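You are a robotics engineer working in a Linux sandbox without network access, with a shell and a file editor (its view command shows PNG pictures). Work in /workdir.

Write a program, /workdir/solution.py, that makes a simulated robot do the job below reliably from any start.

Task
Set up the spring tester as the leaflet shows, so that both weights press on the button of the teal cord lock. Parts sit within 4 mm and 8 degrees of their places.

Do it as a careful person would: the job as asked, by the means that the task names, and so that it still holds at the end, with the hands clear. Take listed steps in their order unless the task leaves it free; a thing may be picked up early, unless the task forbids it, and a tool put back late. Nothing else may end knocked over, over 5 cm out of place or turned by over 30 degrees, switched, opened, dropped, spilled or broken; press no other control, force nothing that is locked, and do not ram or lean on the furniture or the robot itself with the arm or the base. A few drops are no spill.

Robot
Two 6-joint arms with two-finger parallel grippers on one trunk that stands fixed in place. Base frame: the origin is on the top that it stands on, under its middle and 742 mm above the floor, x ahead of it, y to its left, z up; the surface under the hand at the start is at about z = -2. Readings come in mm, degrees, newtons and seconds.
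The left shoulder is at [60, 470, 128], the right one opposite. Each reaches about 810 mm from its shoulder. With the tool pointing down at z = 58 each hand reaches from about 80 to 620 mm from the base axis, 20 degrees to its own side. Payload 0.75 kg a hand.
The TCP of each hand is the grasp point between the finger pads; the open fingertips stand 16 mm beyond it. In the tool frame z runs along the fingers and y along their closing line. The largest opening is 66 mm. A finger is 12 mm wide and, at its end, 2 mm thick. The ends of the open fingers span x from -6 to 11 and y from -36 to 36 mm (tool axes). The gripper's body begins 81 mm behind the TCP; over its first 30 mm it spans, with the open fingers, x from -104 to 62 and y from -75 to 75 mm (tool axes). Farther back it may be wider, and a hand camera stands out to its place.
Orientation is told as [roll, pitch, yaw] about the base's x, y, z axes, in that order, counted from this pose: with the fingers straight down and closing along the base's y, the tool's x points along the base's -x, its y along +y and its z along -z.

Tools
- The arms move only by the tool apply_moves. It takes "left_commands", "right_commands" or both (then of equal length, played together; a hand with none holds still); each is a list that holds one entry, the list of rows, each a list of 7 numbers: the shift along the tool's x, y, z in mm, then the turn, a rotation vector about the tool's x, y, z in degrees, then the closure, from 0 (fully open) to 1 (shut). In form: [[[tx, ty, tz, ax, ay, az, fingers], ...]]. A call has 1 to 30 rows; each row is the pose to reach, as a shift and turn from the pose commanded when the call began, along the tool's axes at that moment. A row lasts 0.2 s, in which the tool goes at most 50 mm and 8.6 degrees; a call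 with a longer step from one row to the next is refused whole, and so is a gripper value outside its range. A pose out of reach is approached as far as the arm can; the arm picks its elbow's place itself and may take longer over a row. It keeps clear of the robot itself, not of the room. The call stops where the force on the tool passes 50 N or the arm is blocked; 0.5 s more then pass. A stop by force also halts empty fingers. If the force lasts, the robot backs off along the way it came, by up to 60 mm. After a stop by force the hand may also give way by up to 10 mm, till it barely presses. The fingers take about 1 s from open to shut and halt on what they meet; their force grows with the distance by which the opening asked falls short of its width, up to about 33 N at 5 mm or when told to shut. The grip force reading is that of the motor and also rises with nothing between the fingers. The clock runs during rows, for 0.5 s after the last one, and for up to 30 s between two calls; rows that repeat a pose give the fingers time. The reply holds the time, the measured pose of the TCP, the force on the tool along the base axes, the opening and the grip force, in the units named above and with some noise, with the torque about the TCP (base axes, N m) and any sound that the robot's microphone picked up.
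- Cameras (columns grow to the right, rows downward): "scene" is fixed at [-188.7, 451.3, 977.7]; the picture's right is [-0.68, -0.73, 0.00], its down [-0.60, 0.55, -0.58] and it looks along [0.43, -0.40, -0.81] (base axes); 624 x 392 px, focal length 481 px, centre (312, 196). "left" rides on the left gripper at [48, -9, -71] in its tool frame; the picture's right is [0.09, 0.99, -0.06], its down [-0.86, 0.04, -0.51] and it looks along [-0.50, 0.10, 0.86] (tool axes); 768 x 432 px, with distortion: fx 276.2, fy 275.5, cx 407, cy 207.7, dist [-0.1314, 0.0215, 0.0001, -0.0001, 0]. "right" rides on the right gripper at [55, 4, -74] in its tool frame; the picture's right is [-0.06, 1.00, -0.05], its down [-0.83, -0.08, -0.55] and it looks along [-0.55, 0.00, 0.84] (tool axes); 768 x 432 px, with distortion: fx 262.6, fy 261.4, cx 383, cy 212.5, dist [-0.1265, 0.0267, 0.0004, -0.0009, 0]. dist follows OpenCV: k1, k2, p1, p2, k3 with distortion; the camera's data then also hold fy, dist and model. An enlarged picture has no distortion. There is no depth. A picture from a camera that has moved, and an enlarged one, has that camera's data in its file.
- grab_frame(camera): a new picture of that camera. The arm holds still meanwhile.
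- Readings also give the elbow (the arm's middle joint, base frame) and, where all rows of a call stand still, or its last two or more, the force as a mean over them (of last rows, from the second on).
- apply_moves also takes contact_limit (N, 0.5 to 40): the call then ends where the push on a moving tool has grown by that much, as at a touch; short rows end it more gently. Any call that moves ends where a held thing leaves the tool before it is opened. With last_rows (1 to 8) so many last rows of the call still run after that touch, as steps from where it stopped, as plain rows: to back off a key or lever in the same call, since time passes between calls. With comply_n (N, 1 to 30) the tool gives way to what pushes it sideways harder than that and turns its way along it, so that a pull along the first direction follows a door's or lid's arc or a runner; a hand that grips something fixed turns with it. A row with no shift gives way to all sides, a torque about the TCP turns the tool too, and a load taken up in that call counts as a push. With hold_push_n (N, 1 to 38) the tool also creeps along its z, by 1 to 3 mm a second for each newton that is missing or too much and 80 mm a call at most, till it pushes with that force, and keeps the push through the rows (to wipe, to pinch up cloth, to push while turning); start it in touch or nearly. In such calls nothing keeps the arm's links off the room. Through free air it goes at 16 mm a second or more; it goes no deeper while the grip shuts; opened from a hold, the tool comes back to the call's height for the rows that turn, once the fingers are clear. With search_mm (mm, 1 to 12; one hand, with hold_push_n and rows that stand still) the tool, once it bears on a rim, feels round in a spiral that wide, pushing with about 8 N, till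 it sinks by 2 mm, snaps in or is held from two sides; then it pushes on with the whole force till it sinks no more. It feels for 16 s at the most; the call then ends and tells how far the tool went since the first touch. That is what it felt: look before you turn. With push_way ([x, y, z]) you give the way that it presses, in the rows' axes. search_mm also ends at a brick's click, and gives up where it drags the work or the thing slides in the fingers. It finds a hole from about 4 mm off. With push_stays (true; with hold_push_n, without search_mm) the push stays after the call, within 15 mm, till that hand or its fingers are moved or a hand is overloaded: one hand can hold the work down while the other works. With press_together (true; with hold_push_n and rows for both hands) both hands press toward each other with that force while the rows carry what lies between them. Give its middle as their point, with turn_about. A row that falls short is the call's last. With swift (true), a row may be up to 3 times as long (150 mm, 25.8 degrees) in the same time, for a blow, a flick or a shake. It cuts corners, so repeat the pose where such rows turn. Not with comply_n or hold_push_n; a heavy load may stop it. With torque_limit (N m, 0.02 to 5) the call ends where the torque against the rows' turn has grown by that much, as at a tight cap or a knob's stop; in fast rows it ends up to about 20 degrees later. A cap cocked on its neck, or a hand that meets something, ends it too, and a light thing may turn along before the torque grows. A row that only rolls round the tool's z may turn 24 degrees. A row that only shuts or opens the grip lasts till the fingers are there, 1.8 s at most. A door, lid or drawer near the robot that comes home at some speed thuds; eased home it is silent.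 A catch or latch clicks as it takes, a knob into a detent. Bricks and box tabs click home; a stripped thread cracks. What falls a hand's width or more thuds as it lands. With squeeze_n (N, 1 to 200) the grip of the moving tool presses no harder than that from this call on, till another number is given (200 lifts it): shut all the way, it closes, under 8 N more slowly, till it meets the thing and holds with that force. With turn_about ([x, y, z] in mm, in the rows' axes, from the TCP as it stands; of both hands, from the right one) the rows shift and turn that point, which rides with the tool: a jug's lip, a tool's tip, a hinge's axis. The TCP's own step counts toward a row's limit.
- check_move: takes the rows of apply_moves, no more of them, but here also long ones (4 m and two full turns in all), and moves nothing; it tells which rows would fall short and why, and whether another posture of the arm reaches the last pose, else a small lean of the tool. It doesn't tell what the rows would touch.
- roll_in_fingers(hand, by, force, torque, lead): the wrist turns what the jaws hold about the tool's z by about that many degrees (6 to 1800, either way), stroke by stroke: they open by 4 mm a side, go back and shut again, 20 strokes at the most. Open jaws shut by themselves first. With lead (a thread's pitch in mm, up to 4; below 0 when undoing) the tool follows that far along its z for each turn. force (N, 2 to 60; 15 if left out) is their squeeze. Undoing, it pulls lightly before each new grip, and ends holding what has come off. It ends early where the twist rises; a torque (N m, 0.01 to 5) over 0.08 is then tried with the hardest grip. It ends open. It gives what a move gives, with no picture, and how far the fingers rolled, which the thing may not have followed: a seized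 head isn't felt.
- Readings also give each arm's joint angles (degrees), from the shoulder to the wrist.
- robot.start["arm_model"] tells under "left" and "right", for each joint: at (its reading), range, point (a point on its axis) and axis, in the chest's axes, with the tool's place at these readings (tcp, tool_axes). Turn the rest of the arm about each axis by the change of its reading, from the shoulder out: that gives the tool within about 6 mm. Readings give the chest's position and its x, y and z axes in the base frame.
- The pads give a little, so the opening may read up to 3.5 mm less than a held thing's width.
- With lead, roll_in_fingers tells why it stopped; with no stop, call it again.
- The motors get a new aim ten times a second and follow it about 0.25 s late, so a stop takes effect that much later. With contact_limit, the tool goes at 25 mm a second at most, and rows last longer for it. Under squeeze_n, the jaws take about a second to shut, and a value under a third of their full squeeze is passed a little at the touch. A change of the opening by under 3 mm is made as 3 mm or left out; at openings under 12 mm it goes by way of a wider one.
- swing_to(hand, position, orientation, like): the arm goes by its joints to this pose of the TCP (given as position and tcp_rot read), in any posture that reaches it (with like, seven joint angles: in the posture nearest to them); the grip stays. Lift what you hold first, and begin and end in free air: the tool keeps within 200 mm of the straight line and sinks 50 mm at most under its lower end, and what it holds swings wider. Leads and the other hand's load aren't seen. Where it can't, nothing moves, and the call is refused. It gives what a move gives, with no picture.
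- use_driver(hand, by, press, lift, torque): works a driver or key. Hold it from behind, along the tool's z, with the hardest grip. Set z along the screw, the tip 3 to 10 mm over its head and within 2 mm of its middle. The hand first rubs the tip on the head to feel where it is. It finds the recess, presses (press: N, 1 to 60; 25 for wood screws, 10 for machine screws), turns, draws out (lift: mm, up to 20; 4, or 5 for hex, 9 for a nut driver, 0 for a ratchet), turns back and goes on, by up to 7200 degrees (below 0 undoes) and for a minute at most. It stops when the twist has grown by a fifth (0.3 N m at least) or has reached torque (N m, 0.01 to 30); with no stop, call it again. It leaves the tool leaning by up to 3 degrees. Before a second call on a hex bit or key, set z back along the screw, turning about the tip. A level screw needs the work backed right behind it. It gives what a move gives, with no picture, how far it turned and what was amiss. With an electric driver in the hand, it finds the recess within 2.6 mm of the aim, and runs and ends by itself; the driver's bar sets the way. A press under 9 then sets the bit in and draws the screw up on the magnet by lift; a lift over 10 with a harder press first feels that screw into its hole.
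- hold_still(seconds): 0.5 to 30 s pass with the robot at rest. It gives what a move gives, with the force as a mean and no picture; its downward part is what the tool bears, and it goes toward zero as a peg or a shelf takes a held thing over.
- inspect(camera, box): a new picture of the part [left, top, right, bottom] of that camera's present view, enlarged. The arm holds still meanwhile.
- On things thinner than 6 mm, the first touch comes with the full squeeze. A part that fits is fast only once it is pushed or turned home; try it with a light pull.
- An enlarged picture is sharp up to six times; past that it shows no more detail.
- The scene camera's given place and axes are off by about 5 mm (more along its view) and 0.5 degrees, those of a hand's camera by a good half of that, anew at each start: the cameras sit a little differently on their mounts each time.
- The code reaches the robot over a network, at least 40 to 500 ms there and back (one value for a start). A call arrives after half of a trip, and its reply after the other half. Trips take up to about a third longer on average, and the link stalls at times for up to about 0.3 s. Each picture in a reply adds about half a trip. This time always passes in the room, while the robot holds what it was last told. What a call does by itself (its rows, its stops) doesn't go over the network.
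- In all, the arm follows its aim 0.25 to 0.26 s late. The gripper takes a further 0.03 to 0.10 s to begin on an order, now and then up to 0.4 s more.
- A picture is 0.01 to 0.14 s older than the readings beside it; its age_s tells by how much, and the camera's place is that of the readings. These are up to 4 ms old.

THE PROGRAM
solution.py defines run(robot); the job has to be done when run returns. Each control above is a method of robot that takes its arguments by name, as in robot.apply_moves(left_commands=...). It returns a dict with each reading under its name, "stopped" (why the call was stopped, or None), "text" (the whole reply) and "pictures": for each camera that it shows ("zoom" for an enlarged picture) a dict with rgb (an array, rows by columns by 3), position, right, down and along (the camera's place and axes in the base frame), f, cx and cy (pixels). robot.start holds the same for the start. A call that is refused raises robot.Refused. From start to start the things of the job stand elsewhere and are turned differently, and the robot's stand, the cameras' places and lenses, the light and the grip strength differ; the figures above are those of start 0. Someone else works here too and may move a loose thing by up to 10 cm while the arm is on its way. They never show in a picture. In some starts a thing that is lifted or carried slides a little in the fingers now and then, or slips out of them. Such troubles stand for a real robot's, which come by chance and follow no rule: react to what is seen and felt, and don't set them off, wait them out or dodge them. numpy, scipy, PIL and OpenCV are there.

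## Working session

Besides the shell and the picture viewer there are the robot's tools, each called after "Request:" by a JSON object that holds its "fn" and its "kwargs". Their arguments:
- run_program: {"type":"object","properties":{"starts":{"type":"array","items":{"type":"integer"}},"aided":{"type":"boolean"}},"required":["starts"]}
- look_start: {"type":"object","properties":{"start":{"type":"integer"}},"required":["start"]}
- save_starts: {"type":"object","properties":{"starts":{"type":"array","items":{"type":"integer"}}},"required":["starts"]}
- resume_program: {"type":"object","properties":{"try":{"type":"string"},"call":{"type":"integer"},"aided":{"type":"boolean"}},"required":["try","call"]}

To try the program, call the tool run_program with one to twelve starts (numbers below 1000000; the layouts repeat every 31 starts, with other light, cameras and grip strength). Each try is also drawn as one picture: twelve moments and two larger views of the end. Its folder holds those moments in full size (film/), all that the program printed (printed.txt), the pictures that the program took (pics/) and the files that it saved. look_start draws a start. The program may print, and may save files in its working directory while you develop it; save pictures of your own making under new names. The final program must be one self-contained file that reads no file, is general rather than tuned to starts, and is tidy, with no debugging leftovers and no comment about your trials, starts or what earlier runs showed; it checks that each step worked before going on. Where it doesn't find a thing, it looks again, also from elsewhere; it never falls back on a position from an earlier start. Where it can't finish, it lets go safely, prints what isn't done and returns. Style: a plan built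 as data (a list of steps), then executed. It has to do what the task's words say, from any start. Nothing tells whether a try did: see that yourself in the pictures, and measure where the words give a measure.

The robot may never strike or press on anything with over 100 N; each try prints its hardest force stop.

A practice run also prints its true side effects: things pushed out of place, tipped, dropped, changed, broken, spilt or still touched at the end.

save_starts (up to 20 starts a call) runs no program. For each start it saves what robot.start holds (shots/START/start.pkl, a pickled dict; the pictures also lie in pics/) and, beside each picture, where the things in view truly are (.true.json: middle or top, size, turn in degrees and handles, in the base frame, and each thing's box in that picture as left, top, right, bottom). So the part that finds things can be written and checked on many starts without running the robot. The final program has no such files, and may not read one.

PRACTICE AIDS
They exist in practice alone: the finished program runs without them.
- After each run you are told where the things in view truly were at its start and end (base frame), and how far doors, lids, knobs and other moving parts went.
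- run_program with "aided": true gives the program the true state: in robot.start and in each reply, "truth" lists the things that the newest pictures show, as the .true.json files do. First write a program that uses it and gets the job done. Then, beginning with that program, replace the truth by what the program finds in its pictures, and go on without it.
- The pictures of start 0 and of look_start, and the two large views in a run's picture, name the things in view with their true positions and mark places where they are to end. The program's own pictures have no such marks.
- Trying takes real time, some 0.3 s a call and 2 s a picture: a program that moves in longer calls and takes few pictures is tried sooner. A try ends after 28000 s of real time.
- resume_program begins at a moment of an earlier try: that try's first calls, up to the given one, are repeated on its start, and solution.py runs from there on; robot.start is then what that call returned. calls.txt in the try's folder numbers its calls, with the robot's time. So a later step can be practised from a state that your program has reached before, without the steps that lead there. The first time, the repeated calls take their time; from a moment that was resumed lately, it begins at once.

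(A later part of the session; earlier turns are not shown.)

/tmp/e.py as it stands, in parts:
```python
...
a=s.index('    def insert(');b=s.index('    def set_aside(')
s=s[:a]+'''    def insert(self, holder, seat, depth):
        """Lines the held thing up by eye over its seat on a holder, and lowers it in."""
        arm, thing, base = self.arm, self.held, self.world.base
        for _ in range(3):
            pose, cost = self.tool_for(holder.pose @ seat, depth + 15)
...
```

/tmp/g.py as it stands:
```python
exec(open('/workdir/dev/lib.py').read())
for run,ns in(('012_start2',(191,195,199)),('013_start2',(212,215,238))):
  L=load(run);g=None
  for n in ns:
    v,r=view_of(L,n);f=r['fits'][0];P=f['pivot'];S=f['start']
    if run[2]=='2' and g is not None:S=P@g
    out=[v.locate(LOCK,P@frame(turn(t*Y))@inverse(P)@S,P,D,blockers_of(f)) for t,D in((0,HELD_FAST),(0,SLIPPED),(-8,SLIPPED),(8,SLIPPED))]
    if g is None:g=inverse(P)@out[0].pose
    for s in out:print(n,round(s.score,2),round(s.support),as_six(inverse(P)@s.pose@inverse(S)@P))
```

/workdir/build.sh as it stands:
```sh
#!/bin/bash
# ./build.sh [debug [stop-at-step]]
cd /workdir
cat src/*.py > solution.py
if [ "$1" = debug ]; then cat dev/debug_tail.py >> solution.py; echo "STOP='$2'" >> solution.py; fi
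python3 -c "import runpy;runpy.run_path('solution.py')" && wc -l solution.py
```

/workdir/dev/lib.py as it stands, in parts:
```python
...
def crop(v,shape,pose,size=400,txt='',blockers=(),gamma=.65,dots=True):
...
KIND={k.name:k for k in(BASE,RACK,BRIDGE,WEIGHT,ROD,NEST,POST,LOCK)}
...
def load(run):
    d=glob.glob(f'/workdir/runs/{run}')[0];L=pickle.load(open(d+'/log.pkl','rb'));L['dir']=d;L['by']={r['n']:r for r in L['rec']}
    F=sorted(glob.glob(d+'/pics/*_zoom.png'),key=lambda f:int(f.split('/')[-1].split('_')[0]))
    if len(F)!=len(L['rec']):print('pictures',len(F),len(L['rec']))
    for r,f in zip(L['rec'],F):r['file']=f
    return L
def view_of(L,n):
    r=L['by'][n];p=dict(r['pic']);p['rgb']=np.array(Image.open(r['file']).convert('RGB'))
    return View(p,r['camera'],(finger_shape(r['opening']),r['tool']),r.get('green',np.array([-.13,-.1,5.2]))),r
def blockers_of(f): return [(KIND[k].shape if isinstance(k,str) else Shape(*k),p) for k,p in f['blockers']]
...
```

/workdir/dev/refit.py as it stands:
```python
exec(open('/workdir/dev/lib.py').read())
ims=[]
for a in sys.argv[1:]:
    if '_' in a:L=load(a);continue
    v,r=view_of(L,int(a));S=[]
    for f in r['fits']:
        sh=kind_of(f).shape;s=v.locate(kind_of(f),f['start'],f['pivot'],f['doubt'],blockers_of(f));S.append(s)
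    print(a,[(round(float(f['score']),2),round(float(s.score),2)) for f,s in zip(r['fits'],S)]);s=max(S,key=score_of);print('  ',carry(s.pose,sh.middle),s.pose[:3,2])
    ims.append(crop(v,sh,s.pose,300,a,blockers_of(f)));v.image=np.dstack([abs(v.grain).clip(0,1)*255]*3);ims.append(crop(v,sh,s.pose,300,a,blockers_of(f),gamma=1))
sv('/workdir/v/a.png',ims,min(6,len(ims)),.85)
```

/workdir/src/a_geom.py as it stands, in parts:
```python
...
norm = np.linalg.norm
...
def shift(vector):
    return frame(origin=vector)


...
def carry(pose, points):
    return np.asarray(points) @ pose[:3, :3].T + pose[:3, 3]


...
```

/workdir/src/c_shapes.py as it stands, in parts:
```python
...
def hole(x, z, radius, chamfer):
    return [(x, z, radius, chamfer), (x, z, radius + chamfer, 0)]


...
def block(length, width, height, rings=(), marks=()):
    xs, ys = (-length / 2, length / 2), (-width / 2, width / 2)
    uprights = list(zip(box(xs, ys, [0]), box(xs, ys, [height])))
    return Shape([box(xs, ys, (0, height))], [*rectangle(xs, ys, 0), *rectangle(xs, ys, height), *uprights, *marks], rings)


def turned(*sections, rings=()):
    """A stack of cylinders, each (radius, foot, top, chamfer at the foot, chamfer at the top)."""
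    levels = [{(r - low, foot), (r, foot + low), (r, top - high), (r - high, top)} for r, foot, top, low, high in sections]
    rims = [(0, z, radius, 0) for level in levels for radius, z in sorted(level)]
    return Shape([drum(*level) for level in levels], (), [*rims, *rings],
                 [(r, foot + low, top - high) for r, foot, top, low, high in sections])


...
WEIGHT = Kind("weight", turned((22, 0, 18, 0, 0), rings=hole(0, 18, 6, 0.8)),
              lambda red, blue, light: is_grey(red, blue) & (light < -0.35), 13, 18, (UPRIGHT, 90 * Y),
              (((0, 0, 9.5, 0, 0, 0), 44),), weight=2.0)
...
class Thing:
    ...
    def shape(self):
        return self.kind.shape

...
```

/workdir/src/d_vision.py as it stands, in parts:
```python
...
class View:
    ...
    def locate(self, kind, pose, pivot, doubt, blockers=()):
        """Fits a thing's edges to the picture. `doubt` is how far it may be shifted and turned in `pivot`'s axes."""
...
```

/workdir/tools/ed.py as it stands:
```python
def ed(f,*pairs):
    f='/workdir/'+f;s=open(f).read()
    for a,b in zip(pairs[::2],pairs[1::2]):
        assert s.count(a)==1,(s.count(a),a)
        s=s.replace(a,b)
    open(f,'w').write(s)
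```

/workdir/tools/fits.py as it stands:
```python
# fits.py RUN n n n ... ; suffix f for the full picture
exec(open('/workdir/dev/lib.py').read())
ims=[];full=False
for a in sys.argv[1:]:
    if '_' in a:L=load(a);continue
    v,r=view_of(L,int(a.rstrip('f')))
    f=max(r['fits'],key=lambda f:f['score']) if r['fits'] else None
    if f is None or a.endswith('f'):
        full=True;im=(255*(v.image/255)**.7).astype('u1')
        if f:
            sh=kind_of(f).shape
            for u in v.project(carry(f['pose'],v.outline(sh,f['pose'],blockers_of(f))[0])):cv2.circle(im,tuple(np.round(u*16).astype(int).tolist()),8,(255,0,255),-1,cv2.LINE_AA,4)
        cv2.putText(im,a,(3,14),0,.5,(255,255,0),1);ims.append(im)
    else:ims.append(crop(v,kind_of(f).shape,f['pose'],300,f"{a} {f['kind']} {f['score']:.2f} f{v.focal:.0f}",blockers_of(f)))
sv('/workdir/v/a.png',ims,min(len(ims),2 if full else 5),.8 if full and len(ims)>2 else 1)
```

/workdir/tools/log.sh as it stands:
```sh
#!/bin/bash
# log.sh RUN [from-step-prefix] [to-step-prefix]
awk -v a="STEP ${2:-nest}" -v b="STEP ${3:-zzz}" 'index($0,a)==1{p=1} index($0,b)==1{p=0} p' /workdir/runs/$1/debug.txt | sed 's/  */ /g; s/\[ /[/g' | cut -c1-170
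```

```bash
cd /workdir && python3 - <<'EOF'
exec(open('/workdir/tools/ed.py').read())
ed('src/c_shapes.py','[(r, foot + low, top - high) for','[(0, r, foot + low, top - high) for')
EOF
./build.sh debug; python3 /tmp/g.py
```

```text
1389 solution.py
191 0.7 155 [-0.3  -0.36 -0.24 -0.09  0.16 -0.07]
191 0.7 157 [-0.27 -0.34 -0.3  -0.22  0.17 -0.18]
191 0.7 157 [-0.34 -0.33 -0.24 -0.27 -0.14 -0.22]
191 0.67 116 [ 0.87 -0.37 -0.09 -0.23  7.68 -0.16]
195 0.65 88 [-0.42  0.13  0.56  0.14 -0.63  0.11]
195 0.7 72 [ 1.89 -0.21 -1.95 -0.43  8.9  -0.28]
195 0.62 85 [-1.3   0.18  2.22 -0.07 -1.73 -0.06]
195 0.69 65 [ 2.11 -0.18 -1.93 -0.54 10.16 -0.34]
199 0.64 93 [-0.53  0.14  0.71  0.06 -0.77  0.05]
199 0.67 74 [ 1.9  -0.2  -1.95 -0.47  8.86 -0.31]
199 0.63 89 [-1.29  0.17  2.21 -0.07 -1.72 -0.06]
199 0.64 65 [ 1.74 -0.3  -0.55 -0.04 10.25 -0.03]
212 0.61 90 [ 0.53  0.36 -0.36 -0.04 -0.    0.07]
212 0.58 88 [ 0.57  0.35 -0.5  -0.08 -0.16  0.17]
212 0.6 91 [ 0.56  0.35 -0.46 -0.09 -0.35  0.17]
212 0.61 90 [ 0.53  0.34 -0.08 -0.06  2.23  0.13]
215 0.57 118 [ 0.13 -0.04 -0.35 -0.02  0.23  0.03]
215 0.62 132 [ 0.17 -0.05 -0.35 -0.04  0.7   0.07]
215 0.56 123 [ 0.15 -0.04 -0.4  -0.03  0.12  0.04]
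215 0.54 99 [ 0.17 -0.06 -0.01 -0.02  2.82  0.03]
238 0.65 137 [-0.46  0.66  0.52 -0.11 -0.    0.01]
238 0.68 142 [-0.67  0.68  1.02 -0.32  0.32  0.04]
238 0.66 137 [-0.6   0.67  0.85 -0.23  0.07  0.03]
238 0.69 145 [-0.73  0.68  1.17 -0.35  0.52  0.05]
```

```bash
cd /workdir && cat > tools/brief.py <<'EOF'
import sys,glob,re
for pat in sys.argv[1:]:
  for d in sorted(glob.glob(f'/workdir/runs/{pat}*'),key=lambda d:int(d.split('start')[1])):
    print('==',d.split('/')[-1]);step='';row=[]
    for l in open(d+'/debug.txt'):
        l=re.sub(' +',' ',l).replace('[ ','[').strip();w=l.split()
        if w[0]=='STEP':step=' '.join(w[1:3])
        if w[0]=='END':print(l)
        if w[0]=='plan':plan=l
        if w[0] in('TROUBLE','SEEK') or (w[0]=='!!' and 'left the tool' not in l):print(f' [{step}]',l[:110])
        if w[0]=='sight':
            m=re.search(r'(True|False) (\S+) \[(.*?)\]',l);c=[abs(float(x)) for x in m[3].split()]
            if float(m[2])<.52 or max(c[:2])>6 or c[2]>9:print(f' [{step}]',l[:130])
        if w[0]=='grip':
            c=[abs(float(x)) for x in re.search(r'\[(.*?)\]',l)[1].split()]
            if int(w[2])>4 or float(w[3])<.5 or max(c)>3:print(f' [{step}]',l[:130])
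EOF
```

```text
(no output)
```

Request:
{"fn": "run_program", "kwargs": {"starts": [0,1,4,5,6,7], "aided": true}}

```text
start 0: the program ran to its end; ended at 1045 s after 598 calls; force stops 0; side effects: none; picture: runs/014_start0/film.png
truly, at the start (base frame, mm): tester base middle [85.0, 132.0, 7.0], turned -62.0 degrees; brass nest middle [316.0, 24.0, 6.0], turned -153.0 degrees; cord lock middle [250.0, 152.0, 3.0], turned -35.0 degrees; tester post middle [308.0, 350.0, 40.0], turned -25.0 degrees; tester post middle [354.0, 368.0, 40.0], turned -52.0 degrees; guide bridge middle [384.0, 136.0, 5.0], turned 19.0 degrees; push rod middle [289.0, 318.0, 44.0], turned -3.0 degrees; ring weight middle [156.0, -151.0, 7.0], turned 64.0 degrees; ring weight middle [216.0, -34.0, 7.0], turned -130.0 degrees; leaflet middle [484.0, -556.0, 131.0], turned -97.0 degrees; large lock barrel middle [242.0, -364.0, 24.0], turned -44.0 degrees; large lock barrel middle [220.0, -333.0, 24.0], turned -89.0 degrees; barrel rack middle [220.0, -333.0, 7.0], turned -54.0 degrees; large lock barrel middle [197.0, -303.0, 24.0], turned -29.0 degrees; tester rack middle [346.0, 320.0, 9.0], turned -68.0 degrees; button rack middle [132.0, -665.0, 7.0], turned -102.0 degrees
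truly, at the end (base frame, mm): tester base middle [85.0, 132.0, 7.0], turned -62.0 degrees; brass nest middle [85.0, 132.0, 18.0], turned 174.0 degrees; cord lock middle [85.0, 131.0, 26.0], turned 13.0 degrees; tester post middle [66.0, 169.0, 36.0], turned -66.0 degrees; tester post middle [104.0, 95.0, 36.0], turned -118.0 degrees; guide bridge middle [85.0, 132.0, 63.0], turned -62.0 degrees; push rod middle [84.0, 132.0, 84.0], turned -66.0 degrees; ring weight middle [84.0, 132.0, 89.0], turned 13.0 degrees; ring weight middle [83.0, 133.0, 107.0], turned -132.0 degrees; large lock barrel middle [242.0, -364.0, 24.0], turned -44.0 degrees; leaflet middle [484.0, -556.0, 131.0], turned -97.0 degrees; large lock barrel middle [220.0, -333.0, 24.0], turned -89.0 degrees; tester rack middle [346.0, 320.0, 9.0], turned -68.0 degrees; barrel rack middle [220.0, -333.0, 7.0], turned -54.0 degrees; large lock barrel middle [197.0, -303.0, 24.0], turned -29.0 degrees; button rack middle [132.0, -665.0, 7.0], turned -102.0 degrees
truly, parts that move: teal lock button slides from 0 (shut) to 4 (open) mm: -0 at the start, -0 to 1.3 on the way, 1.3 at the end
measure the arms against the base: the left arm has no clear way
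The spring tester is set up.

start 1: the program ran to its end; ended at 988 s after 571 calls; force stops 0; side effects: none; picture: runs/014_start1/film.png
truly, at the start (base frame, mm): tester base middle [232.0, 82.0, 4.0], turned -88.0 degrees; brass nest middle [156.0, 240.0, 3.0], turned -152.0 degrees; cord lock middle [289.0, 91.0, 1.0], turned -42.0 degrees; tester post middle [275.0, 329.0, 37.0], turned -178.0 degrees; tester post middle [324.0, 320.0, 37.0], turned 37.0 degrees; guide bridge middle [362.0, 151.0, 2.0], turned -108.0 degrees; push rod middle [429.0, 281.0, 41.0], turned 118.0 degrees; ring weight middle [357.0, -87.0, 4.0], turned 7.0 degrees; ring weight middle [446.0, 79.0, 4.0], turned -110.0 degrees; teal lock button middle [280.0, 98.0, 1.0], slid to -0.0 (shut 0.0, open 4.0); tester rack middle [291.0, 283.0, 6.0], turned -101.0 degrees; leaflet middle [607.0, 73.0, 128.0], turned -94.0 degrees; large lock barrel middle [189.0, -300.0, 21.0], turned -94.0 degrees; large lock barrel middle [171.0, -334.0, 21.0], turned -154.0 degrees; barrel rack middle [171.0, -334.0, 4.0], turned -119.0 degrees; large lock barrel middle [153.0, -367.0, 21.0], turned -109.0 degrees
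truly, at the end (base frame, mm): tester base middle [232.0, 82.0, 4.0], turned -88.0 degrees; brass nest middle [232.0, 82.0, 15.0], turned -134.0 degrees; cord lock middle [232.0, 82.0, 23.0], turned 111.0 degrees; tester post middle [230.0, 124.0, 33.0], turned 150.0 degrees; tester post middle [233.0, 40.0, 33.0], turned 6.0 degrees; guide bridge middle [231.0, 82.0, 60.0], turned -88.0 degrees; push rod middle [231.0, 82.0, 82.0], turned 88.0 degrees; ring weight middle [230.0, 82.0, 86.0], turned -1.0 degrees; ring weight middle [230.0, 83.0, 104.0], turned -121.0 degrees; leaflet middle [518.0, -529.0, 128.0], turned -96.0 degrees; tester rack middle [291.0, 283.0, 6.0], turned -101.0 degrees; large lock barrel middle [171.0, -334.0, 21.0], turned -154.0 degrees; large lock barrel middle [153.0, -367.0, 21.0], turned -109.0 degrees; large lock barrel middle [189.0, -300.0, 21.0], turned -94.0 degrees; barrel rack middle [171.0, -334.0, 4.0], turned -119.0 degrees; button rack middle [211.0, -696.0, 4.0], turned -97.0 degrees
truly, parts that move: teal lock button slides from 0 (shut) to 4 (open) mm: -0 at the start, -0 to 1.3 on the way, 1.3 at the end
bridge onto the posts: the left arm stopped: stopped in row 5 (left hand): the held thing left the tool; the commanded pose is now the measured one
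The spring tester is set up.

start 4: the program ran to its end; ended at 608 s after 308 calls; force stops 0; side effects: tester post is still touched; picture: runs/014_start4/film.png
truly, at the start (base frame, mm): tester base middle [157.0, -58.0, 0.0], turned -82.0 degrees; brass nest middle [171.0, -275.0, -1.0], turned 152.0 degrees; cord lock middle [251.0, 223.0, -3.0], turned -136.0 degrees; tester post middle [314.0, 191.0, 33.0], turned -18.0 degrees; tester post middle [360.0, 171.0, 33.0], turned 91.0 degrees; guide bridge middle [357.0, -231.0, -2.0], turned -113.0 degrees; push rod middle [394.0, 78.0, 37.0], turned -98.0 degrees; ring weight middle [289.0, -99.0, 0.0], turned -150.0 degrees; ring weight middle [363.0, -111.0, 0.0], turned 168.0 degrees; tester rack middle [320.0, 143.0, 2.0], turned -114.0 degrees; leaflet middle [587.0, -131.0, 124.0], turned -90.0 degrees; teal lock button middle [260.0, 231.0, -3.0], slid to -0.0 (shut 0.0, open 4.0); large lock barrel middle [249.0, -498.0, 17.0], turned -71.0 degrees
truly, at the end (base frame, mm): tester base middle [157.0, -55.0, 0.0], turned -82.0 degrees; brass nest middle [157.0, -55.0, 11.0], turned -169.0 degrees; cord lock middle [157.0, -56.0, 19.0], turned 158.0 degrees; tester post middle [318.0, 424.0, 304.0], turned 10.0 degrees; tester post middle [151.0, -14.0, 29.0], turned 65.0 degrees; guide bridge middle [357.0, -231.0, -2.0], turned -113.0 degrees; push rod middle [394.0, 78.0, 37.0], turned -98.0 degrees; ring weight middle [289.0, -99.0, 0.0], turned -150.0 degrees; ring weight middle [363.0, -111.0, 0.0], turned 168.0 degrees; large lock barrel middle [249.0, -498.0, 17.0], turned -71.0 degrees; large lock barrel middle [246.0, -536.0, 17.0], turned -131.0 degrees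; barrel rack middle [246.0, -536.0, 0.0], turned -96.0 degrees; large lock barrel middle [242.0, -574.0, 17.0], turned -86.0 degrees; leaflet middle [522.0, -634.0, 124.0], turned -70.0 degrees; tester rack middle [320.0, 142.0, 2.0], turned -114.0 degrees
truly, parts that move: teal lock button slides from 0 (shut) to 4 (open) mm: -0 at the start, -0 to -0 on the way, -0 at the end
first post into the base: the left arm stopped: stopped in row 19 (left hand): the held thing left the tool; the commanded pose is now the measured one
first post into the base: the left arm fell short of its goal
first post into the base: the left arm fell short of its goal
first post into the base: the left arm fell short of its goal
first post into the base: the left arm fell short of its goal
lay the part down: there is no room to lay the post down
lay the part down: there is no room to lay the post down
Not done: first post into the base; second post into the base; bridge onto the posts; push rod through the bridge; first weight onto the rod; second weight onto the rod; take both hands away

start 5: the program ran to its end; ended at 810 s after 507 calls; force stops 0; side effects: none; picture: runs/014_start5/film.png
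truly, at the start (base frame, mm): tester base middle [284.0, 76.0, 1.0], turned 11.0 degrees; brass nest middle [92.0, -2.0, 0.0], turned 48.0 degrees; cord lock middle [278.0, -55.0, -3.0], turned 134.0 degrees; tester post middle [253.0, 249.0, 34.0], turned -20.0 degrees; tester post middle [302.0, 259.0, 34.0], turned -114.0 degrees; guide bridge middle [85.0, -158.0, -1.0], turned 54.0 degrees; push rod middle [158.0, 259.0, 38.0], turned -163.0 degrees; ring weight middle [167.0, 49.0, 1.0], turned -160.0 degrees; ring weight middle [376.0, -97.0, 1.0], turned -128.0 degrees; teal lock button middle [286.0, -64.0, -3.0], slid to -0.0 (shut 0.0, open 4.0); leaflet middle [509.0, 201.0, 125.0], turned -78.0 degrees; tester rack middle [286.0, 213.0, 3.0], turned -79.0 degrees; large lock barrel middle [230.0, -355.0, 18.0], turned -22.0 degrees; large lock barrel middle [256.0, -383.0, 18.0], turned -82.0 degrees; barrel rack middle [256.0, -383.0, 1.0], turned -47.0 degrees; large lock barrel middle [282.0, -411.0, 18.0], turned -37.0 degrees
truly, at the end (base frame, mm): tester base middle [284.0, 76.0, 1.0], turned 11.0 degrees; brass nest middle [283.0, 77.0, 12.0], turned 45.0 degrees; cord lock middle [283.0, 77.0, 20.0], turned 56.0 degrees; tester post middle [325.0, 84.0, 30.0], turned -18.0 degrees; tester post middle [243.0, 68.0, 30.0], turned -127.0 degrees; guide bridge middle [284.0, 76.0, 57.0], turned -169.0 degrees; push rod middle [283.0, 77.0, 78.0], turned -155.0 degrees; ring weight middle [282.0, 77.0, 101.0], turned -166.0 degrees; ring weight middle [283.0, 77.0, 83.0], turned -136.0 degrees; large lock barrel middle [282.0, -411.0, 18.0], turned -37.0 degrees; large lock barrel middle [256.0, -383.0, 18.0], turned -82.0 degrees; large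 lock barrel middle [230.0, -355.0, 18.0], turned -22.0 degrees; barrel rack middle [256.0, -383.0, 1.0], turned -47.0 degrees; leaflet middle [509.0, 201.0, 125.0], turned -78.0 degrees; tester rack middle [285.0, 213.0, 3.0], turned -78.0 degrees; leaflet middle [615.0, -529.0, 125.0], turned -86.0 degrees
truly, parts that move: teal lock button slides from 0 (shut) to 4 (open) mm: -0 at the start, -0 to 1.3 on the way, 1.3 at the end
The spring tester is set up.

start 6: the program ran to its end; ended at 937 s after 586 calls; force stops 0; side effects: none; picture: runs/014_start6/film.png
truly, at the start (base frame, mm): tester base middle [138.0, -10.0, 6.0], turned -155.0 degrees; brass nest middle [279.0, -241.0, 5.0], turned -163.0 degrees; cord lock middle [284.0, -55.0, 17.0], turned -26.0 degrees; tester post middle [276.0, 226.0, 39.0], turned -20.0 degrees; tester post middle [323.0, 244.0, 39.0], turned -53.0 degrees; guide bridge middle [282.0, 1.0, 4.0], turned 102.0 degrees; push rod middle [70.0, 116.0, 43.0], turned 176.0 degrees; ring weight middle [405.0, -150.0, 6.0], turned -164.0 degrees; ring weight middle [366.0, 45.0, 6.0], turned 79.0 degrees; teal lock button middle [284.0, -44.0, 17.0], slid to -0.0 (shut 0.0, open 4.0); tester rack middle [314.0, 196.0, 8.0], turned -70.0 degrees; leaflet middle [555.0, 71.0, 130.0], turned -83.0 degrees; large lock barrel middle [252.0, -433.0, 23.0], turned -29.0 degrees
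truly, at the end (base frame, mm): tester base middle [138.0, -10.0, 6.0], turned -155.0 degrees; brass nest middle [138.0, -10.0, 17.0], turned -125.0 degrees; cord lock middle [138.0, -11.0, 25.0], turned 9.0 degrees; tester post middle [100.0, -28.0, 35.0], turned -45.0 degrees; tester post middle [176.0, 8.0, 35.0], turned 66.0 degrees; guide bridge middle [138.0, -10.0, 62.0], turned 25.0 degrees; push rod middle [138.0, -10.0, 84.0], turned -173.0 degrees; ring weight middle [138.0, -10.0, 107.0], turned -124.0 degrees; ring weight middle [138.0, -9.0, 88.0], turned 47.0 degrees; large lock barrel middle [274.0, -464.0, 23.0], turned -89.0 degrees; large lock barrel middle [252.0, -433.0, 23.0], turned -29.0 degrees; large lock barrel middle [297.0, -494.0, 23.0], turned -44.0 degrees; barrel rack middle [274.0, -464.0, 6.0], turned -54.0 degrees; leaflet middle [533.0, -575.0, 130.0], turned -86.0 degrees; tester rack middle [314.0, 196.0, 8.0], turned -69.0 degrees
truly, parts that move: teal lock button slides from 0 (shut) to 4 (open) mm: -0 at the start, -0 to 1.2 on the way, 1.2 at the end
The spring tester is set up.

start 7: the program ran to its end; ended at 900 s after 552 calls; force stops 0; side effects: none; picture: runs/014_start7/film.png
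truly, at the start (base frame, mm): tester base middle [204.0, -109.0, 5.0], turned 78.0 degrees; brass nest middle [69.0, -153.0, 4.0], turned -78.0 degrees; cord lock middle [253.0, -177.0, 2.0], turned 149.0 degrees; tester post middle [155.0, 224.0, 38.0], turned 45.0 degrees; tester post middle [201.0, 243.0, 38.0], turned 177.0 degrees; guide bridge middle [231.0, 72.0, 3.0], turned 176.0 degrees; push rod middle [321.0, -71.0, 42.0], turned -3.0 degrees; ring weight middle [342.0, -177.0, 5.0], turned -23.0 degrees; ring weight middle [245.0, -274.0, 5.0], turned -108.0 degrees; leaflet middle [497.0, 111.0, 129.0], turned -98.0 degrees; tester rack middle [194.0, 194.0, 7.0], turned -68.0 degrees; teal lock button middle [263.0, -183.0, 2.0], slid to -0.0 (shut 0.0, open 4.0); large lock barrel middle [200.0, -389.0, 22.0], turned -63.0 degrees; large lock barrel middle [201.0, -427.0, 22.0], turned -123.0 degrees; barrel rack middle [201.0, -427.0, 5.0], turned -88.0 degrees; large lock barrel middle [203.0, -464.0, 22.0], turned -78.0 degrees
truly, at the end (base frame, mm): tester base middle [204.0, -109.0, 5.0], turned 78.0 degrees; brass nest middle [204.0, -109.0, 16.0], turned -111.0 degrees; cord lock middle [204.0, -109.0, 24.0], turned 168.0 degrees; tester post middle [196.0, -150.0, 34.0], turned -34.0 degrees; tester post middle [213.0, -68.0, 34.0], turned 172.0 degrees; guide bridge middle [205.0, -109.0, 61.0], turned 78.0 degrees; push rod middle [206.0, -109.0, 83.0], turned -1.0 degrees; ring weight middle [205.0, -110.0, 87.0], turned 21.0 degrees; ring weight middle [206.0, -110.0, 105.0], turned -76.0 degrees; large lock barrel middle [201.0, -427.0, 22.0], turned -123.0 degrees; large lock barrel middle [200.0, -389.0, 22.0], turned -63.0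 degrees; large lock barrel middle [203.0, -464.0, 22.0], turned -78.0 degrees; barrel rack middle [201.0, -427.0, 5.0], turned -88.0 degrees; leaflet middle [494.0, -677.0, 129.0], turned -88.0 degrees; tester rack middle [194.0, 195.0, 7.0], turned -68.0 degrees; leaflet middle [497.0, 111.0, 129.0], turned -98.0 degrees
truly, parts that move: teal lock button slides from 0 (shut) to 4 (open) mm: -0 at the start, -0 to 1.3 on the way, 1.3 at the end
nest into the base's pocket: the nest caught on the rim
The spring tester is set up.
```

```bash
cd /workdir; python3 tools/brief.py 014
```

```text
== 014_start0
 [measure the] TROUBLE 75 the left arm has no clear way
 [push rod] grip 493 4 0.69 [0.7 -0.02 5.6 0.21 0.04 -0.03] 9.9 at [83.4 131.7 124.9] z[-0. 0.01 1. ] err [-2.6 0.7 0.9]
 [second weight] sight 575 push rod True 0.46 [-0.72 -0.31 -1.37 0.3 0.03 0. ] at [82.2 132.2 86.4] z[-0. 0.01 1. ] err [-2.8 0.2 0.4]
END call 598 t 1044.7 cpu 143
== 014_start1
 [nest into] sight 160 nest False 0.06 [2.19 -2.41 4.3 0. 0. 0. ] at [157. 235.6 7.6] z[-0. 0. 1.] err [74. -38.4 4.6]
 [nest into] SEEK nest
 [cord lock] grip 253 4 0.49 [0.09 0.65 -0.32 -0.1 -1.88 0.16] 10.0 at [347.1 3.4 26.4] z[0.71 0.7 0.03] err [2.1 0.4 -0.6]
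 [bridge onto] TROUBLE 388 the left arm stopped: stopped in row 5 (left hand): the held thing left the tool; the commanded po
 [bridge onto] SEEK bridge
END call 571 t 988.2 cpu 115
== 014_start4
 [cord lock] grip 205 4 0.48 [-0.17 -0.1 0.09 0.14 -3.63 -0.17] 9.7 at [417.5 -31.3 25.9] z[-0.06 0.01 1. ] err [-0.5 -0.3 -1.1]
 [first post] TROUBLE 271 the left arm stopped: stopped in row 19 (left hand): the held thing left the tool; the commanded p
 [first post] SEEK post
 [first post] TROUBLE 299 the left arm fell short of its goal
 [first post] TROUBLE 301 the left arm fell short of its goal
 [first post] TROUBLE 303 the left arm fell short of its goal
 [first post] TROUBLE 305 the left arm fell short of its goal
 [lay the] TROUBLE 305 there is no room to lay the post down
 [lay the] TROUBLE 306 there is no room to lay the post down
END call 308 t 607.9 cpu 86
== 014_start5
 [cord lock] grip 219 4 0.61 [1.07 0.81 -0.13 0.17 3.66 -0.31] 9.6 at [115.3 132.5 22.3] z[0. -1. -0.05] err [2.3 -3.5 -2.7]
 [second weight] sight 471 weight True 0.48 [1.61 -0.03 1.17 0.09 0.79 0.35] at [169.3 46.8 -1.2] z[-0.02 -0.02 1. ] err [2.3 -2.2 -2.2]
END call 507 t 809.5 cpu 108
== 014_start6
 [cord lock] grip 255 4 0.55 [1.7 -0.47 -1.8 0.25 -3.1 -0.37] 9.8 at [292.3 -57.4 45.9] z[-0.03 1. 0.03] err [8.3 -0.4 -0.1]
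 [second post] sight 377 rack True 0.89 [-6.15 4.08 -0.2 -0.17 -0.11 0.28] at [319.1 197.8 7.1] z[-0. 0. 1.] err [5.1 1.8 -0.9]
 [push rod] grip 468 4 0.71 [0.9 0.05 5.2 0.02 0.8 -0. ] 9.6 at [147.5 -9.5 126.2] z[0. 0.01 1. ] err [10.5 0.5 1.2]
END call 586 t 936.8 cpu 169
== 014_start7
 [nest into] TROUBLE 191 the nest caught on the rim
 [cord lock] grip 236 4 0.45 [-0.11 -0.04 1.61 -0.29 7.67 0.43] 9.9 at [257.2 -178.8 26.5] z[0.83 -0.53 -0.14] err [3.2 -1.8 -1.5]
 [cord lock] grip 240 4 0.6 [0.56 0.15 -1.5 0.19 -7.78 -0.31] 9.9 at [237.6 8.7 34.9] z[-0.11 0.07 0.99] err [6.6 -2.3 0.9]
 [second post] sight 358 base True 0.51 [0.13 -0.01 -0.14 -0.02 -0.01 -0.08] at [209.9 -111.8 5.8] z[0. 0.01 1. ] err [5.9 -2.8 0.8]
END call 552 t 899.5 cpu 118
```

```bash
cd /workdir && tools/log.sh 014_start4 "first post" | tail -32;  python3 tools/fits.py 014_start4 278f 280f 285f 297f 2>&1 | tail -1; tools/log.sh 014_start0 measure find | grep -B3 -A3 TROUBLE;  tools/log.sh 014_start7 nest cord | grep -B12 -A3 TROUBLE
```

```text
 TROUBLE 271 the left arm stopped: stopped in row 19 (left hand): the held thing left the tool; the commanded pose is now the measured one
 SEEK post
 go 276 left [134. 35. 264.] [-83. -68. 59. 6. 90. -20.] off [1. -0.4 1. ]
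 examine 279 rack 0.83 at [320.4 141. 1.1] z[-0. -0. 1.] err [0.4 -2. -0.9]
 examine 280 post 0.05 at [326.8 95.6 32. ] z[-0. -0. 1.] err [12.8 -95.4 -1. ]
 examine 281 post 0.07 at [285.5 122.8 31.9] z[-0.01 -0. 1. ] err [-28.5 -68.2 -1.1]
 examine 282 post 0.01 at [362.1 170.8 30.9] z[-0. -0. 1.] err [48.1 -20.2 -2.1]
 examine 283 post 0.67 at [313.9 189.2 33.8] z[0. -0. 1.] err [-0.1 -1.8 0.8]
 examine 284 post 0.17 at [338.6 202.5 -0.2] z[0.91 0.41 0.05] err [24.6 11.5 -33.2]
 examine 285 post 0.2 at [123. -35.8 36.5] z[-0. 0.01 1. ] err [-28. -20.8 7.5]
 examine 286 post 0.22 at [124.3 -74.1 38.7] z[0.01 -0.03 1. ] err [-26.7 -59.1 9.7]
 examine 287 post 0.19 at [150. -17.5 34.4] z[-0. 0.02 1. ] err [-1. -2.5 5.4]
 plan post left 0.3 lean 7.0 [-50. -70. 103. 7. 51. -26.] None 0.9 s
 go 289 left [315. 189. 100.] [-50. -74. 99. 6. 59. -26.] off [0.2 0.8 0.3]
 sight 291 post True 0.65 [-0.89 1.06 0.25 -0.1 -0.02 0. ] at [313. 190.3 34. ] z[0. -0. 1.] err [-1. -0.7 1. ]
 sight 292 rack True 0.91 [-1.67 0.74 1. -0.32 0.26 -0.05] at [318.8 141.7 2.1] z[0. 0. 1.] err [-1.2 -1.3 0.1]
 plan post left 0.1 lean 7.0 [-50. -71. 103. 6. 51. -26.] None 0.8 s
 settle 0 [1.07 -0.29 0.04] [0.04 0.01 0.34]
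 line 293 [0.14 0.2 0.59] [-1.7, 0.9, 0.4]
 settle 0 [0.14 0.2 0.59] [-0.08 -0.12 0.21]
 grip 298 4 0.73 [-0.72 0.02 -0.18 0.18 -0.04 -0.02] 12.7 at [314.3 189.3 78.3] z[0. 0. 1.] err [-0.7 -0.7 0.3]
 TROUBLE 299 the left arm fell short of its goal
 TROUBLE 301 the left arm fell short of its goal
 TROUBLE 303 the left arm fell short of its goal
 TROUBLE 305 the left arm fell short of its goal
STEP lay the part down call 305 t 596.9 cpu 85
 TROUBLE 305 there is no room to lay the post down
 TROUBLE 306 there is no room to lay the post down
STEP take both hands away call 306 t 599.9 cpu 85
 go 307 right [320. -423. 330.] [10. -94. 75. 2. 108. 10.] off [-1. -0.1 -0.2]
 go 308 left [320. 423. 330.] [-11. -94. 75. 2. 109. -8.] off [-0.4 -0.4 -1.8]
END call 308 t 607.9 cpu 86
KeyError: 297
 examine 71 base 0.74 at [86.6 132.1 5.5] z[-0. 0.01 1. ] err [1.6 0.1 -1.5]
 go 72 left [71. 122. 161.] [-93. -79. 93. 8. 76. 80.] off [0.8 -1.3 0.1]
 examine 75 base 0.77 at [85.4 132. 6.6] z[-0. -0. 1.] err [0.4 0. -0.4]
 TROUBLE 75 the left arm has no clear way
 go 77 left [159. 131. 274.] [-69. -84. 77. -10. 91. 46.] off [-0.2 1.6 0.4]
 examine 80 base 0.83 at [84.4 131.7 5.1] z[0. 0.01 1. ] err [-0.6 -0.3 -1.9]
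 go 81 left [157. 162. 236.] [-66. -87. 87. -12. 88. 80.] off [0.7 -0.8 1.2]
 sight 178 base True 0.74 [-0.32 -0.15 0.38 -0.19 -0.03 0.01] at [209.5 -111.2 6.2] z[-0. 0. 1.] err [5.5 -2.2 1.2]
 grip 179 4 0.76 [0.03 0.02 -0.09 0.05 -0.09 -0.01] 23.1 at [210.2 -110.5 39.2] z[0. -0. 1.] err [5.2 -1.5 1.2]
 line 180 [0.51 -1.07 0.4 ] [-1.0, -1.5, -0.5]
 line 181 [-0. -0.27 -0.54] [-0.6, -2.0, -1.1]
 sight 184 base True 0.79 [0.06 -0.06 0.28 0.01 -0. -0.01] at [209.6 -111.2 6.5] z[-0. 0. 1.] err [5.6 -2.2 1.5]
 grip 185 4 0.75 [0.04 0. -0.07 -0.02 -0.17 0. ] 23.1 at [209.3 -112.3 27.8] z[0. 0.01 1. ] err [5.3 -1.3 1.8]
 settle 1 [0.1 -0.47 0.14] [0.01 0.03 -0.13]
 line 187 [-0.24 0.66 -0.06] [1.4, 1.9, -1.0]
 line 188 [0.45 0.44 0.51] [-0.8, -1.0, -1.3]
 line 189 [0.84 0.77 2.53] [-0.6, -2.6, 3.6]
 line 190 [0.53 0.58 4.03] [-1.6, -1.7, 5.4]
 line 191 [-0.36 -2.89 -2.35] [-0.8, -3.5, -2.6]
 TROUBLE 191 the nest caught on the rim
 go 193 right [210. -111. 57.] [67. -69. 101. 3. 52. -10.] off [0.7 0.2 0.7]
 sight 195 base True 0.76 [-0.09 -0.01 -0.12 -0.06 -0.04 0.01] at [209.5 -111.2 6.4] z[-0. 0. 1.] err [5.5 -2.2 1.4]
 grip 196 4 0.78 [-0.02 -0.01 0.02 0.14 -0.53 -0.02] 23.1 at [210.3 -110.9 39.2] z[-0.01 -0.01 1. ] err [5.3 -1.9 1.2]
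```

View /workdir/runs/014_start4/film.png

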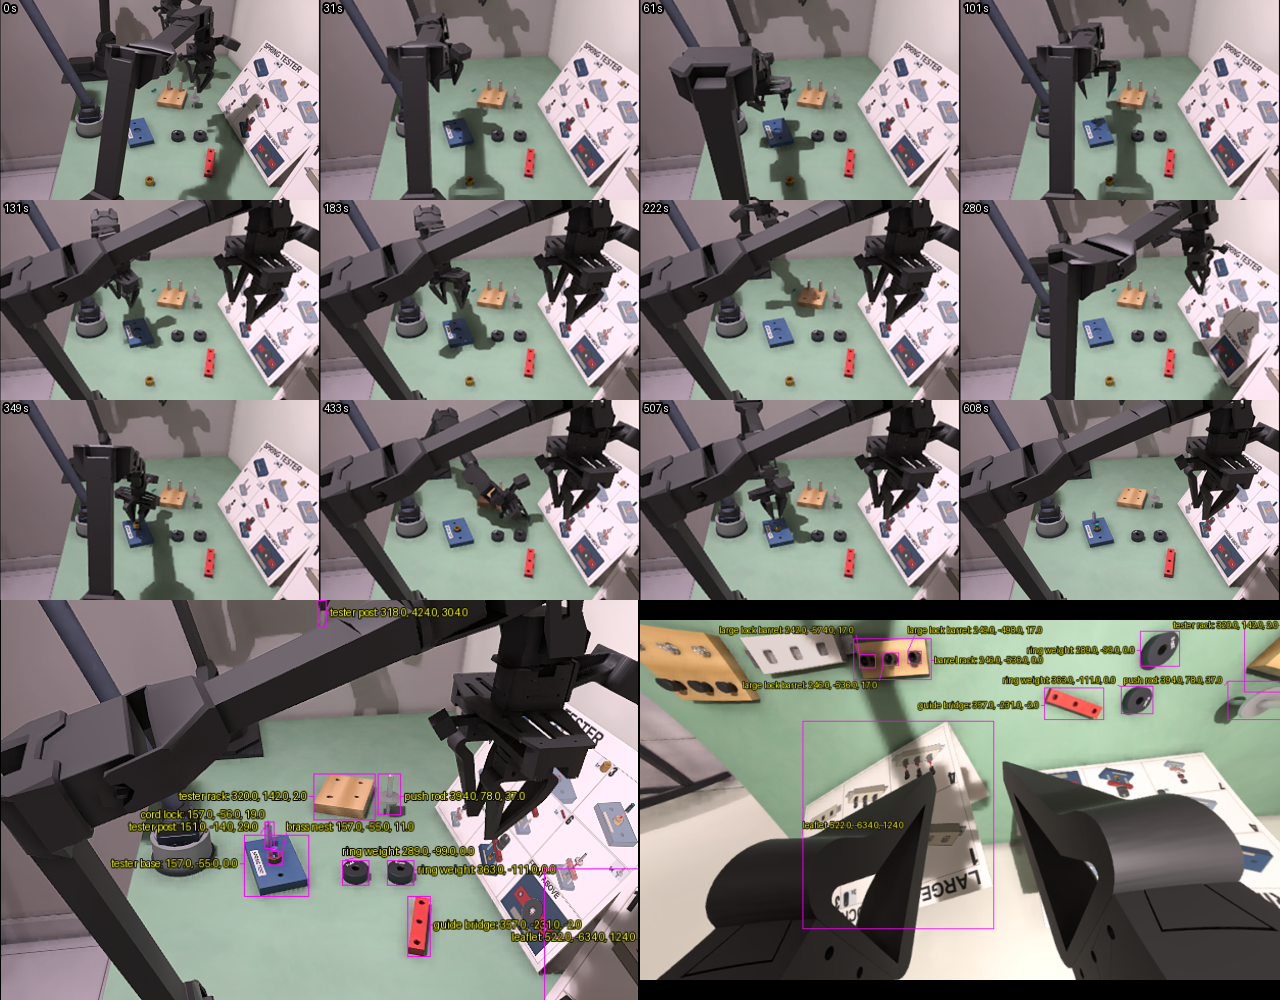

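```bash
cd /workdir && python3 dev/refit.py 014_start0 575 014_start5 471 014_start7 358 236 014_start4 205 014_start1 253
```

```text
575 [(0.46, 0.46)]
   [ 82.19 132.21  86.43] [-0.    0.01  1.  ]
471 [(0.48, 0.48)]
   [169.31  46.76  -1.24] [-0.02 -0.02  1.  ]
358 [(0.51, 0.51)]
   [ 209.98 -111.43   30.56] [0.   0.01 1.  ]
236 [(0.39, 0.39), (0.48, 0.48), (0.4, 0.4), (0.45, 0.45)]
   [ 260.26 -180.7    25.96] [ 0.84 -0.53 -0.13]
205 [(0.29, 0.29), (0.46, 0.46), (0.48, 0.48), (0.43, 0.43)]
   [417.3  -31.27  29.53] [-0.06  0.01  1.  ]
253 [(0.53, 0.53), (0.53, 0.53), (0.49, 0.49), (0.47, 0.47)]
   [349.54   5.91  26.31] [0.71 0.71 0.  ]
```

View /workdir/v/a.png

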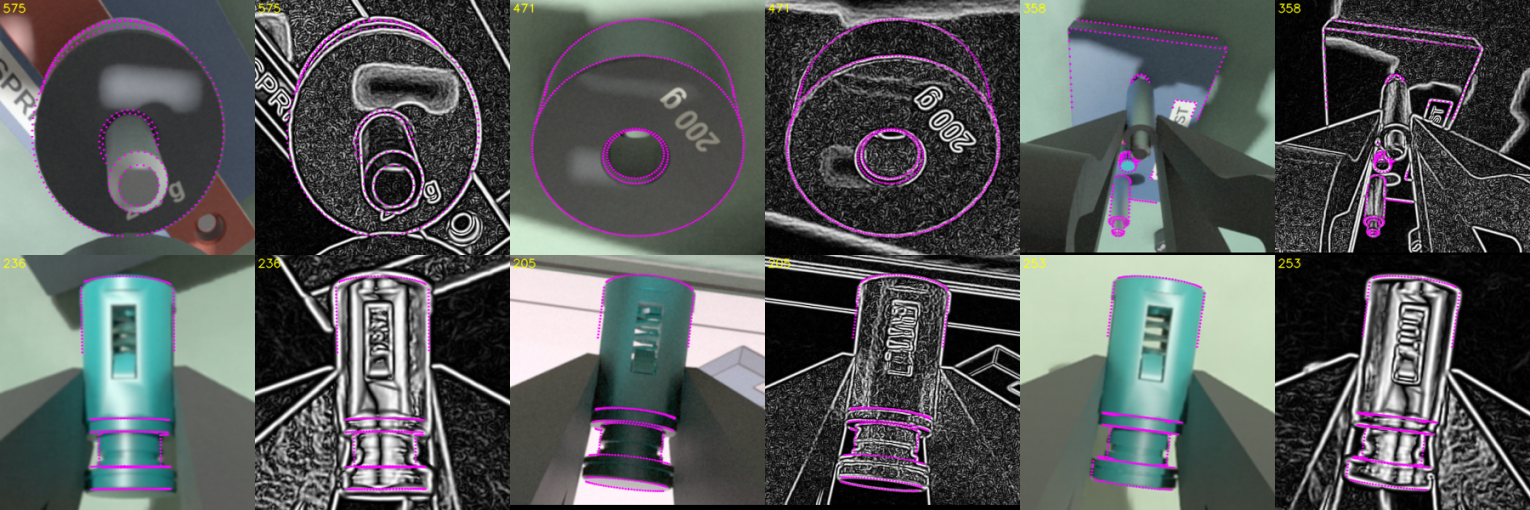

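```bash
cd /workdir && cat > dev/tune.py <<'EOF'
exec(open('/workdir/dev/lib.py').read())
import random;random.seed(1)
def samples(name,N=24):
    S=[]
    for d in sorted(glob.glob('/workdir/runs/01[34]_*')):
        L=load(d.split('/')[-1])
        for r in L['rec']:
            if r['fits'] and r['fits'][0]['kind']==name:
                f=max(r['fits'],key=lambda f:f['score'])
                if f['score']>.44 and len(f.get('shape',[KIND[name].shape.pieces])[0])==len(KIND[name].shape.pieces) and norm(f['pose'][:3,3]-r['camera'][:3,3])<200:S.append((L,r['n'],f))
    return [(view_of(L,n)[0],f,blockers_of(f)) for L,n,f in random.sample(S,min(N,len(S)))]
def tune(name,make,p,steps):
    S=samples(name)
    def ev(p):
        k=replace(KIND[name],shape=make(*p));return np.array([v.locate(k,f['pose'],shift(carry(f['pose'],k.shape.middle)),(.4,.4,.4,.7,.7,.7),b).score for v,f,b in S])
    p=np.array(p,float);e=ev(p);print(name,len(S),p,e.mean().round(3),np.sort(e)[:4])
    for sc in(1,1,.5):
        for i,st in enumerate(steps):
            for sg in(1,-1):
                while st:
                    q=p.copy();q[i]+=sg*st*sc
                    if q[i]<0:break
                    g=ev(q)
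                    if g.mean()>e.mean()+.001:p,e=q,g
                    else:break
    print('  ->',p,e.mean().round(3),np.sort(e)[:4],flush=True)
T={'weight':(lambda r,c:turned((22,0,18,0,0),rings=hole(0,18,r,c-r)),(6,6.8),(.2,.2)),
'cord lock':(lambda r,z1,r2,z2,r3,z3,r4,z4:turned((r,0,z1,0,0),(r2,z1,z2,0,0),(r3,z2,z3,0,0),(r4,z3,z4,0,0)),(5.3,15.3,5,16.7,3.6,20.6,5.15,23.2),(.1,.3,.15,.2,.15,.2,.1,.15)),
'nest':(lambda a,b,r,c:turned((12,0,16,a,b),rings=hole(0,16,r,c-r)),(1,.5,5.7,7),(.25,.25,.15,.2)),
'push rod':(lambda a,z,b:turned((4,0,z,a,0),(22,z,41,0,0),(5.5,41,91,0,b)),(1,36.3,1.8),(0,.3,.2)),
'bridge':(lambda r,c,s,d:block(108,22,14,hole(-42,14,r,c-r)+hole(0,14,s,d-s)+hole(42,14,r,c-r)),(4.3,4.9,4.2,4.8),(.15,.2,.15,.2)),
'post':(lambda c,z,t:turned((4,0,z,c,0),(7,z,59-z,t,t),(4,59-z,59,0,c)),(1.2,9.5,0),(.2,.3,.4))}
for n in sys.argv[1:]:tune(n,*T[n])
EOF
(OMP_NUM_THREADS=1 python3 dev/tune.py weight nest 'push rod' bridge > /tmp/t1 &  OMP_NUM_THREADS=1 python3 dev/tune.py 'cord lock' post > /tmp/t2; wait); cat /tmp/t1 /tmp/t2
```

```text
weight 24 [6.  6.8] 0.625 [0.49 0.53 0.57 0.57]
  -> [6.  6.8] 0.625 [0.49 0.53 0.57 0.57]
nest 24 [1.  0.5 5.7 7. ] 0.751 [0.65 0.71 0.72 0.72]
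  -> [1.   0.5  5.62 7.  ] 0.756 [0.66 0.72 0.72 0.72]
push rod 24 [ 1.  36.3  1.8] 0.728 [0.64 0.67 0.68 0.69]
  -> [ 1.  36.3  1.8] 0.728 [0.64 0.67 0.68 0.69]
bridge 24 [4.3 4.9 4.2 4.8] 0.709 [0.63 0.65 0.66 0.67]
  -> [4.3  5.3  4.05 5.2 ] 0.746 [0.68 0.68 0.69 0.69]
cord lock 24 [ 5.3  15.3   5.   16.7   3.6  20.6   5.15 23.2 ] 0.657 [0.48 0.52 0.55 0.56]
  -> [ 5.3  15.3   4.92 16.7   3.75 20.7   5.15 23.05] 0.684 [0.45 0.53 0.53 0.54]
post 24 [1.2 9.5 0. ] 0.733 [0.65 0.65 0.66 0.66]
  -> [1.2 9.5 0. ] 0.733 [0.65 0.65 0.66 0.66]
```

```bash
cd /workdir && cat > /tmp/w.py <<'EOF'
import sys;sys.argv=['x'];exec(open('/workdir/dev/tune.py').read())
S=samples('weight',12)
for z,d in((18,0),(18,1),(18,1.5)):
  print(z,d,[(r,round(float(np.mean([v.locate(replace(WEIGHT,shape=turned((22,0,18,0,0),rings=[(0,z,r,d)])),f['pose'],shift(carry(f['pose'],9*Z)),(.4,.4,.4,.7,.7,.7),b).score for v,f,b in S])),3)) for r in np.arange(5.6,8.2,.2).round(1).tolist()])
sv('/workdir/v/a.png',[crop(v,turned((9,14,18,0,0)),f['pose'],300,dots=False,gamma=.5) for v,f,b in S[:5]],5)
EOF
python3 /tmp/w.py
```

```text
18 0 [(5.6, 0.635), (5.8, 0.639), (6.0, 0.64), (6.2, 0.638), (6.4, 0.62), (6.6, 0.606), (6.8, 0.603), (7.0, 0.616), (7.2, 0.62), (7.4, 0.631), (7.6, 0.619), (7.8, 0.599), (8.0, 0.576)]
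18 1 [(5.6, 0.635), (5.8, 0.654), (6.0, 0.67), (6.2, 0.663), (6.4, 0.639), (6.6, 0.625), (6.8, 0.607), (7.0, 0.599), (7.2, 0.594), (7.4, 0.584), (7.6, 0.575), (7.8, 0.567), (8.0, 0.563)]
18 1.5 [(5.6, 0.639), (5.8, 0.641), (6.0, 0.636), (6.2, 0.635), (6.4, 0.64), (6.6, 0.637), (6.8, 0.627), (7.0, 0.614), (7.2, 0.596), (7.4, 0.581), (7.6, 0.569), (7.8, 0.562), (8.0, 0.559)]
```

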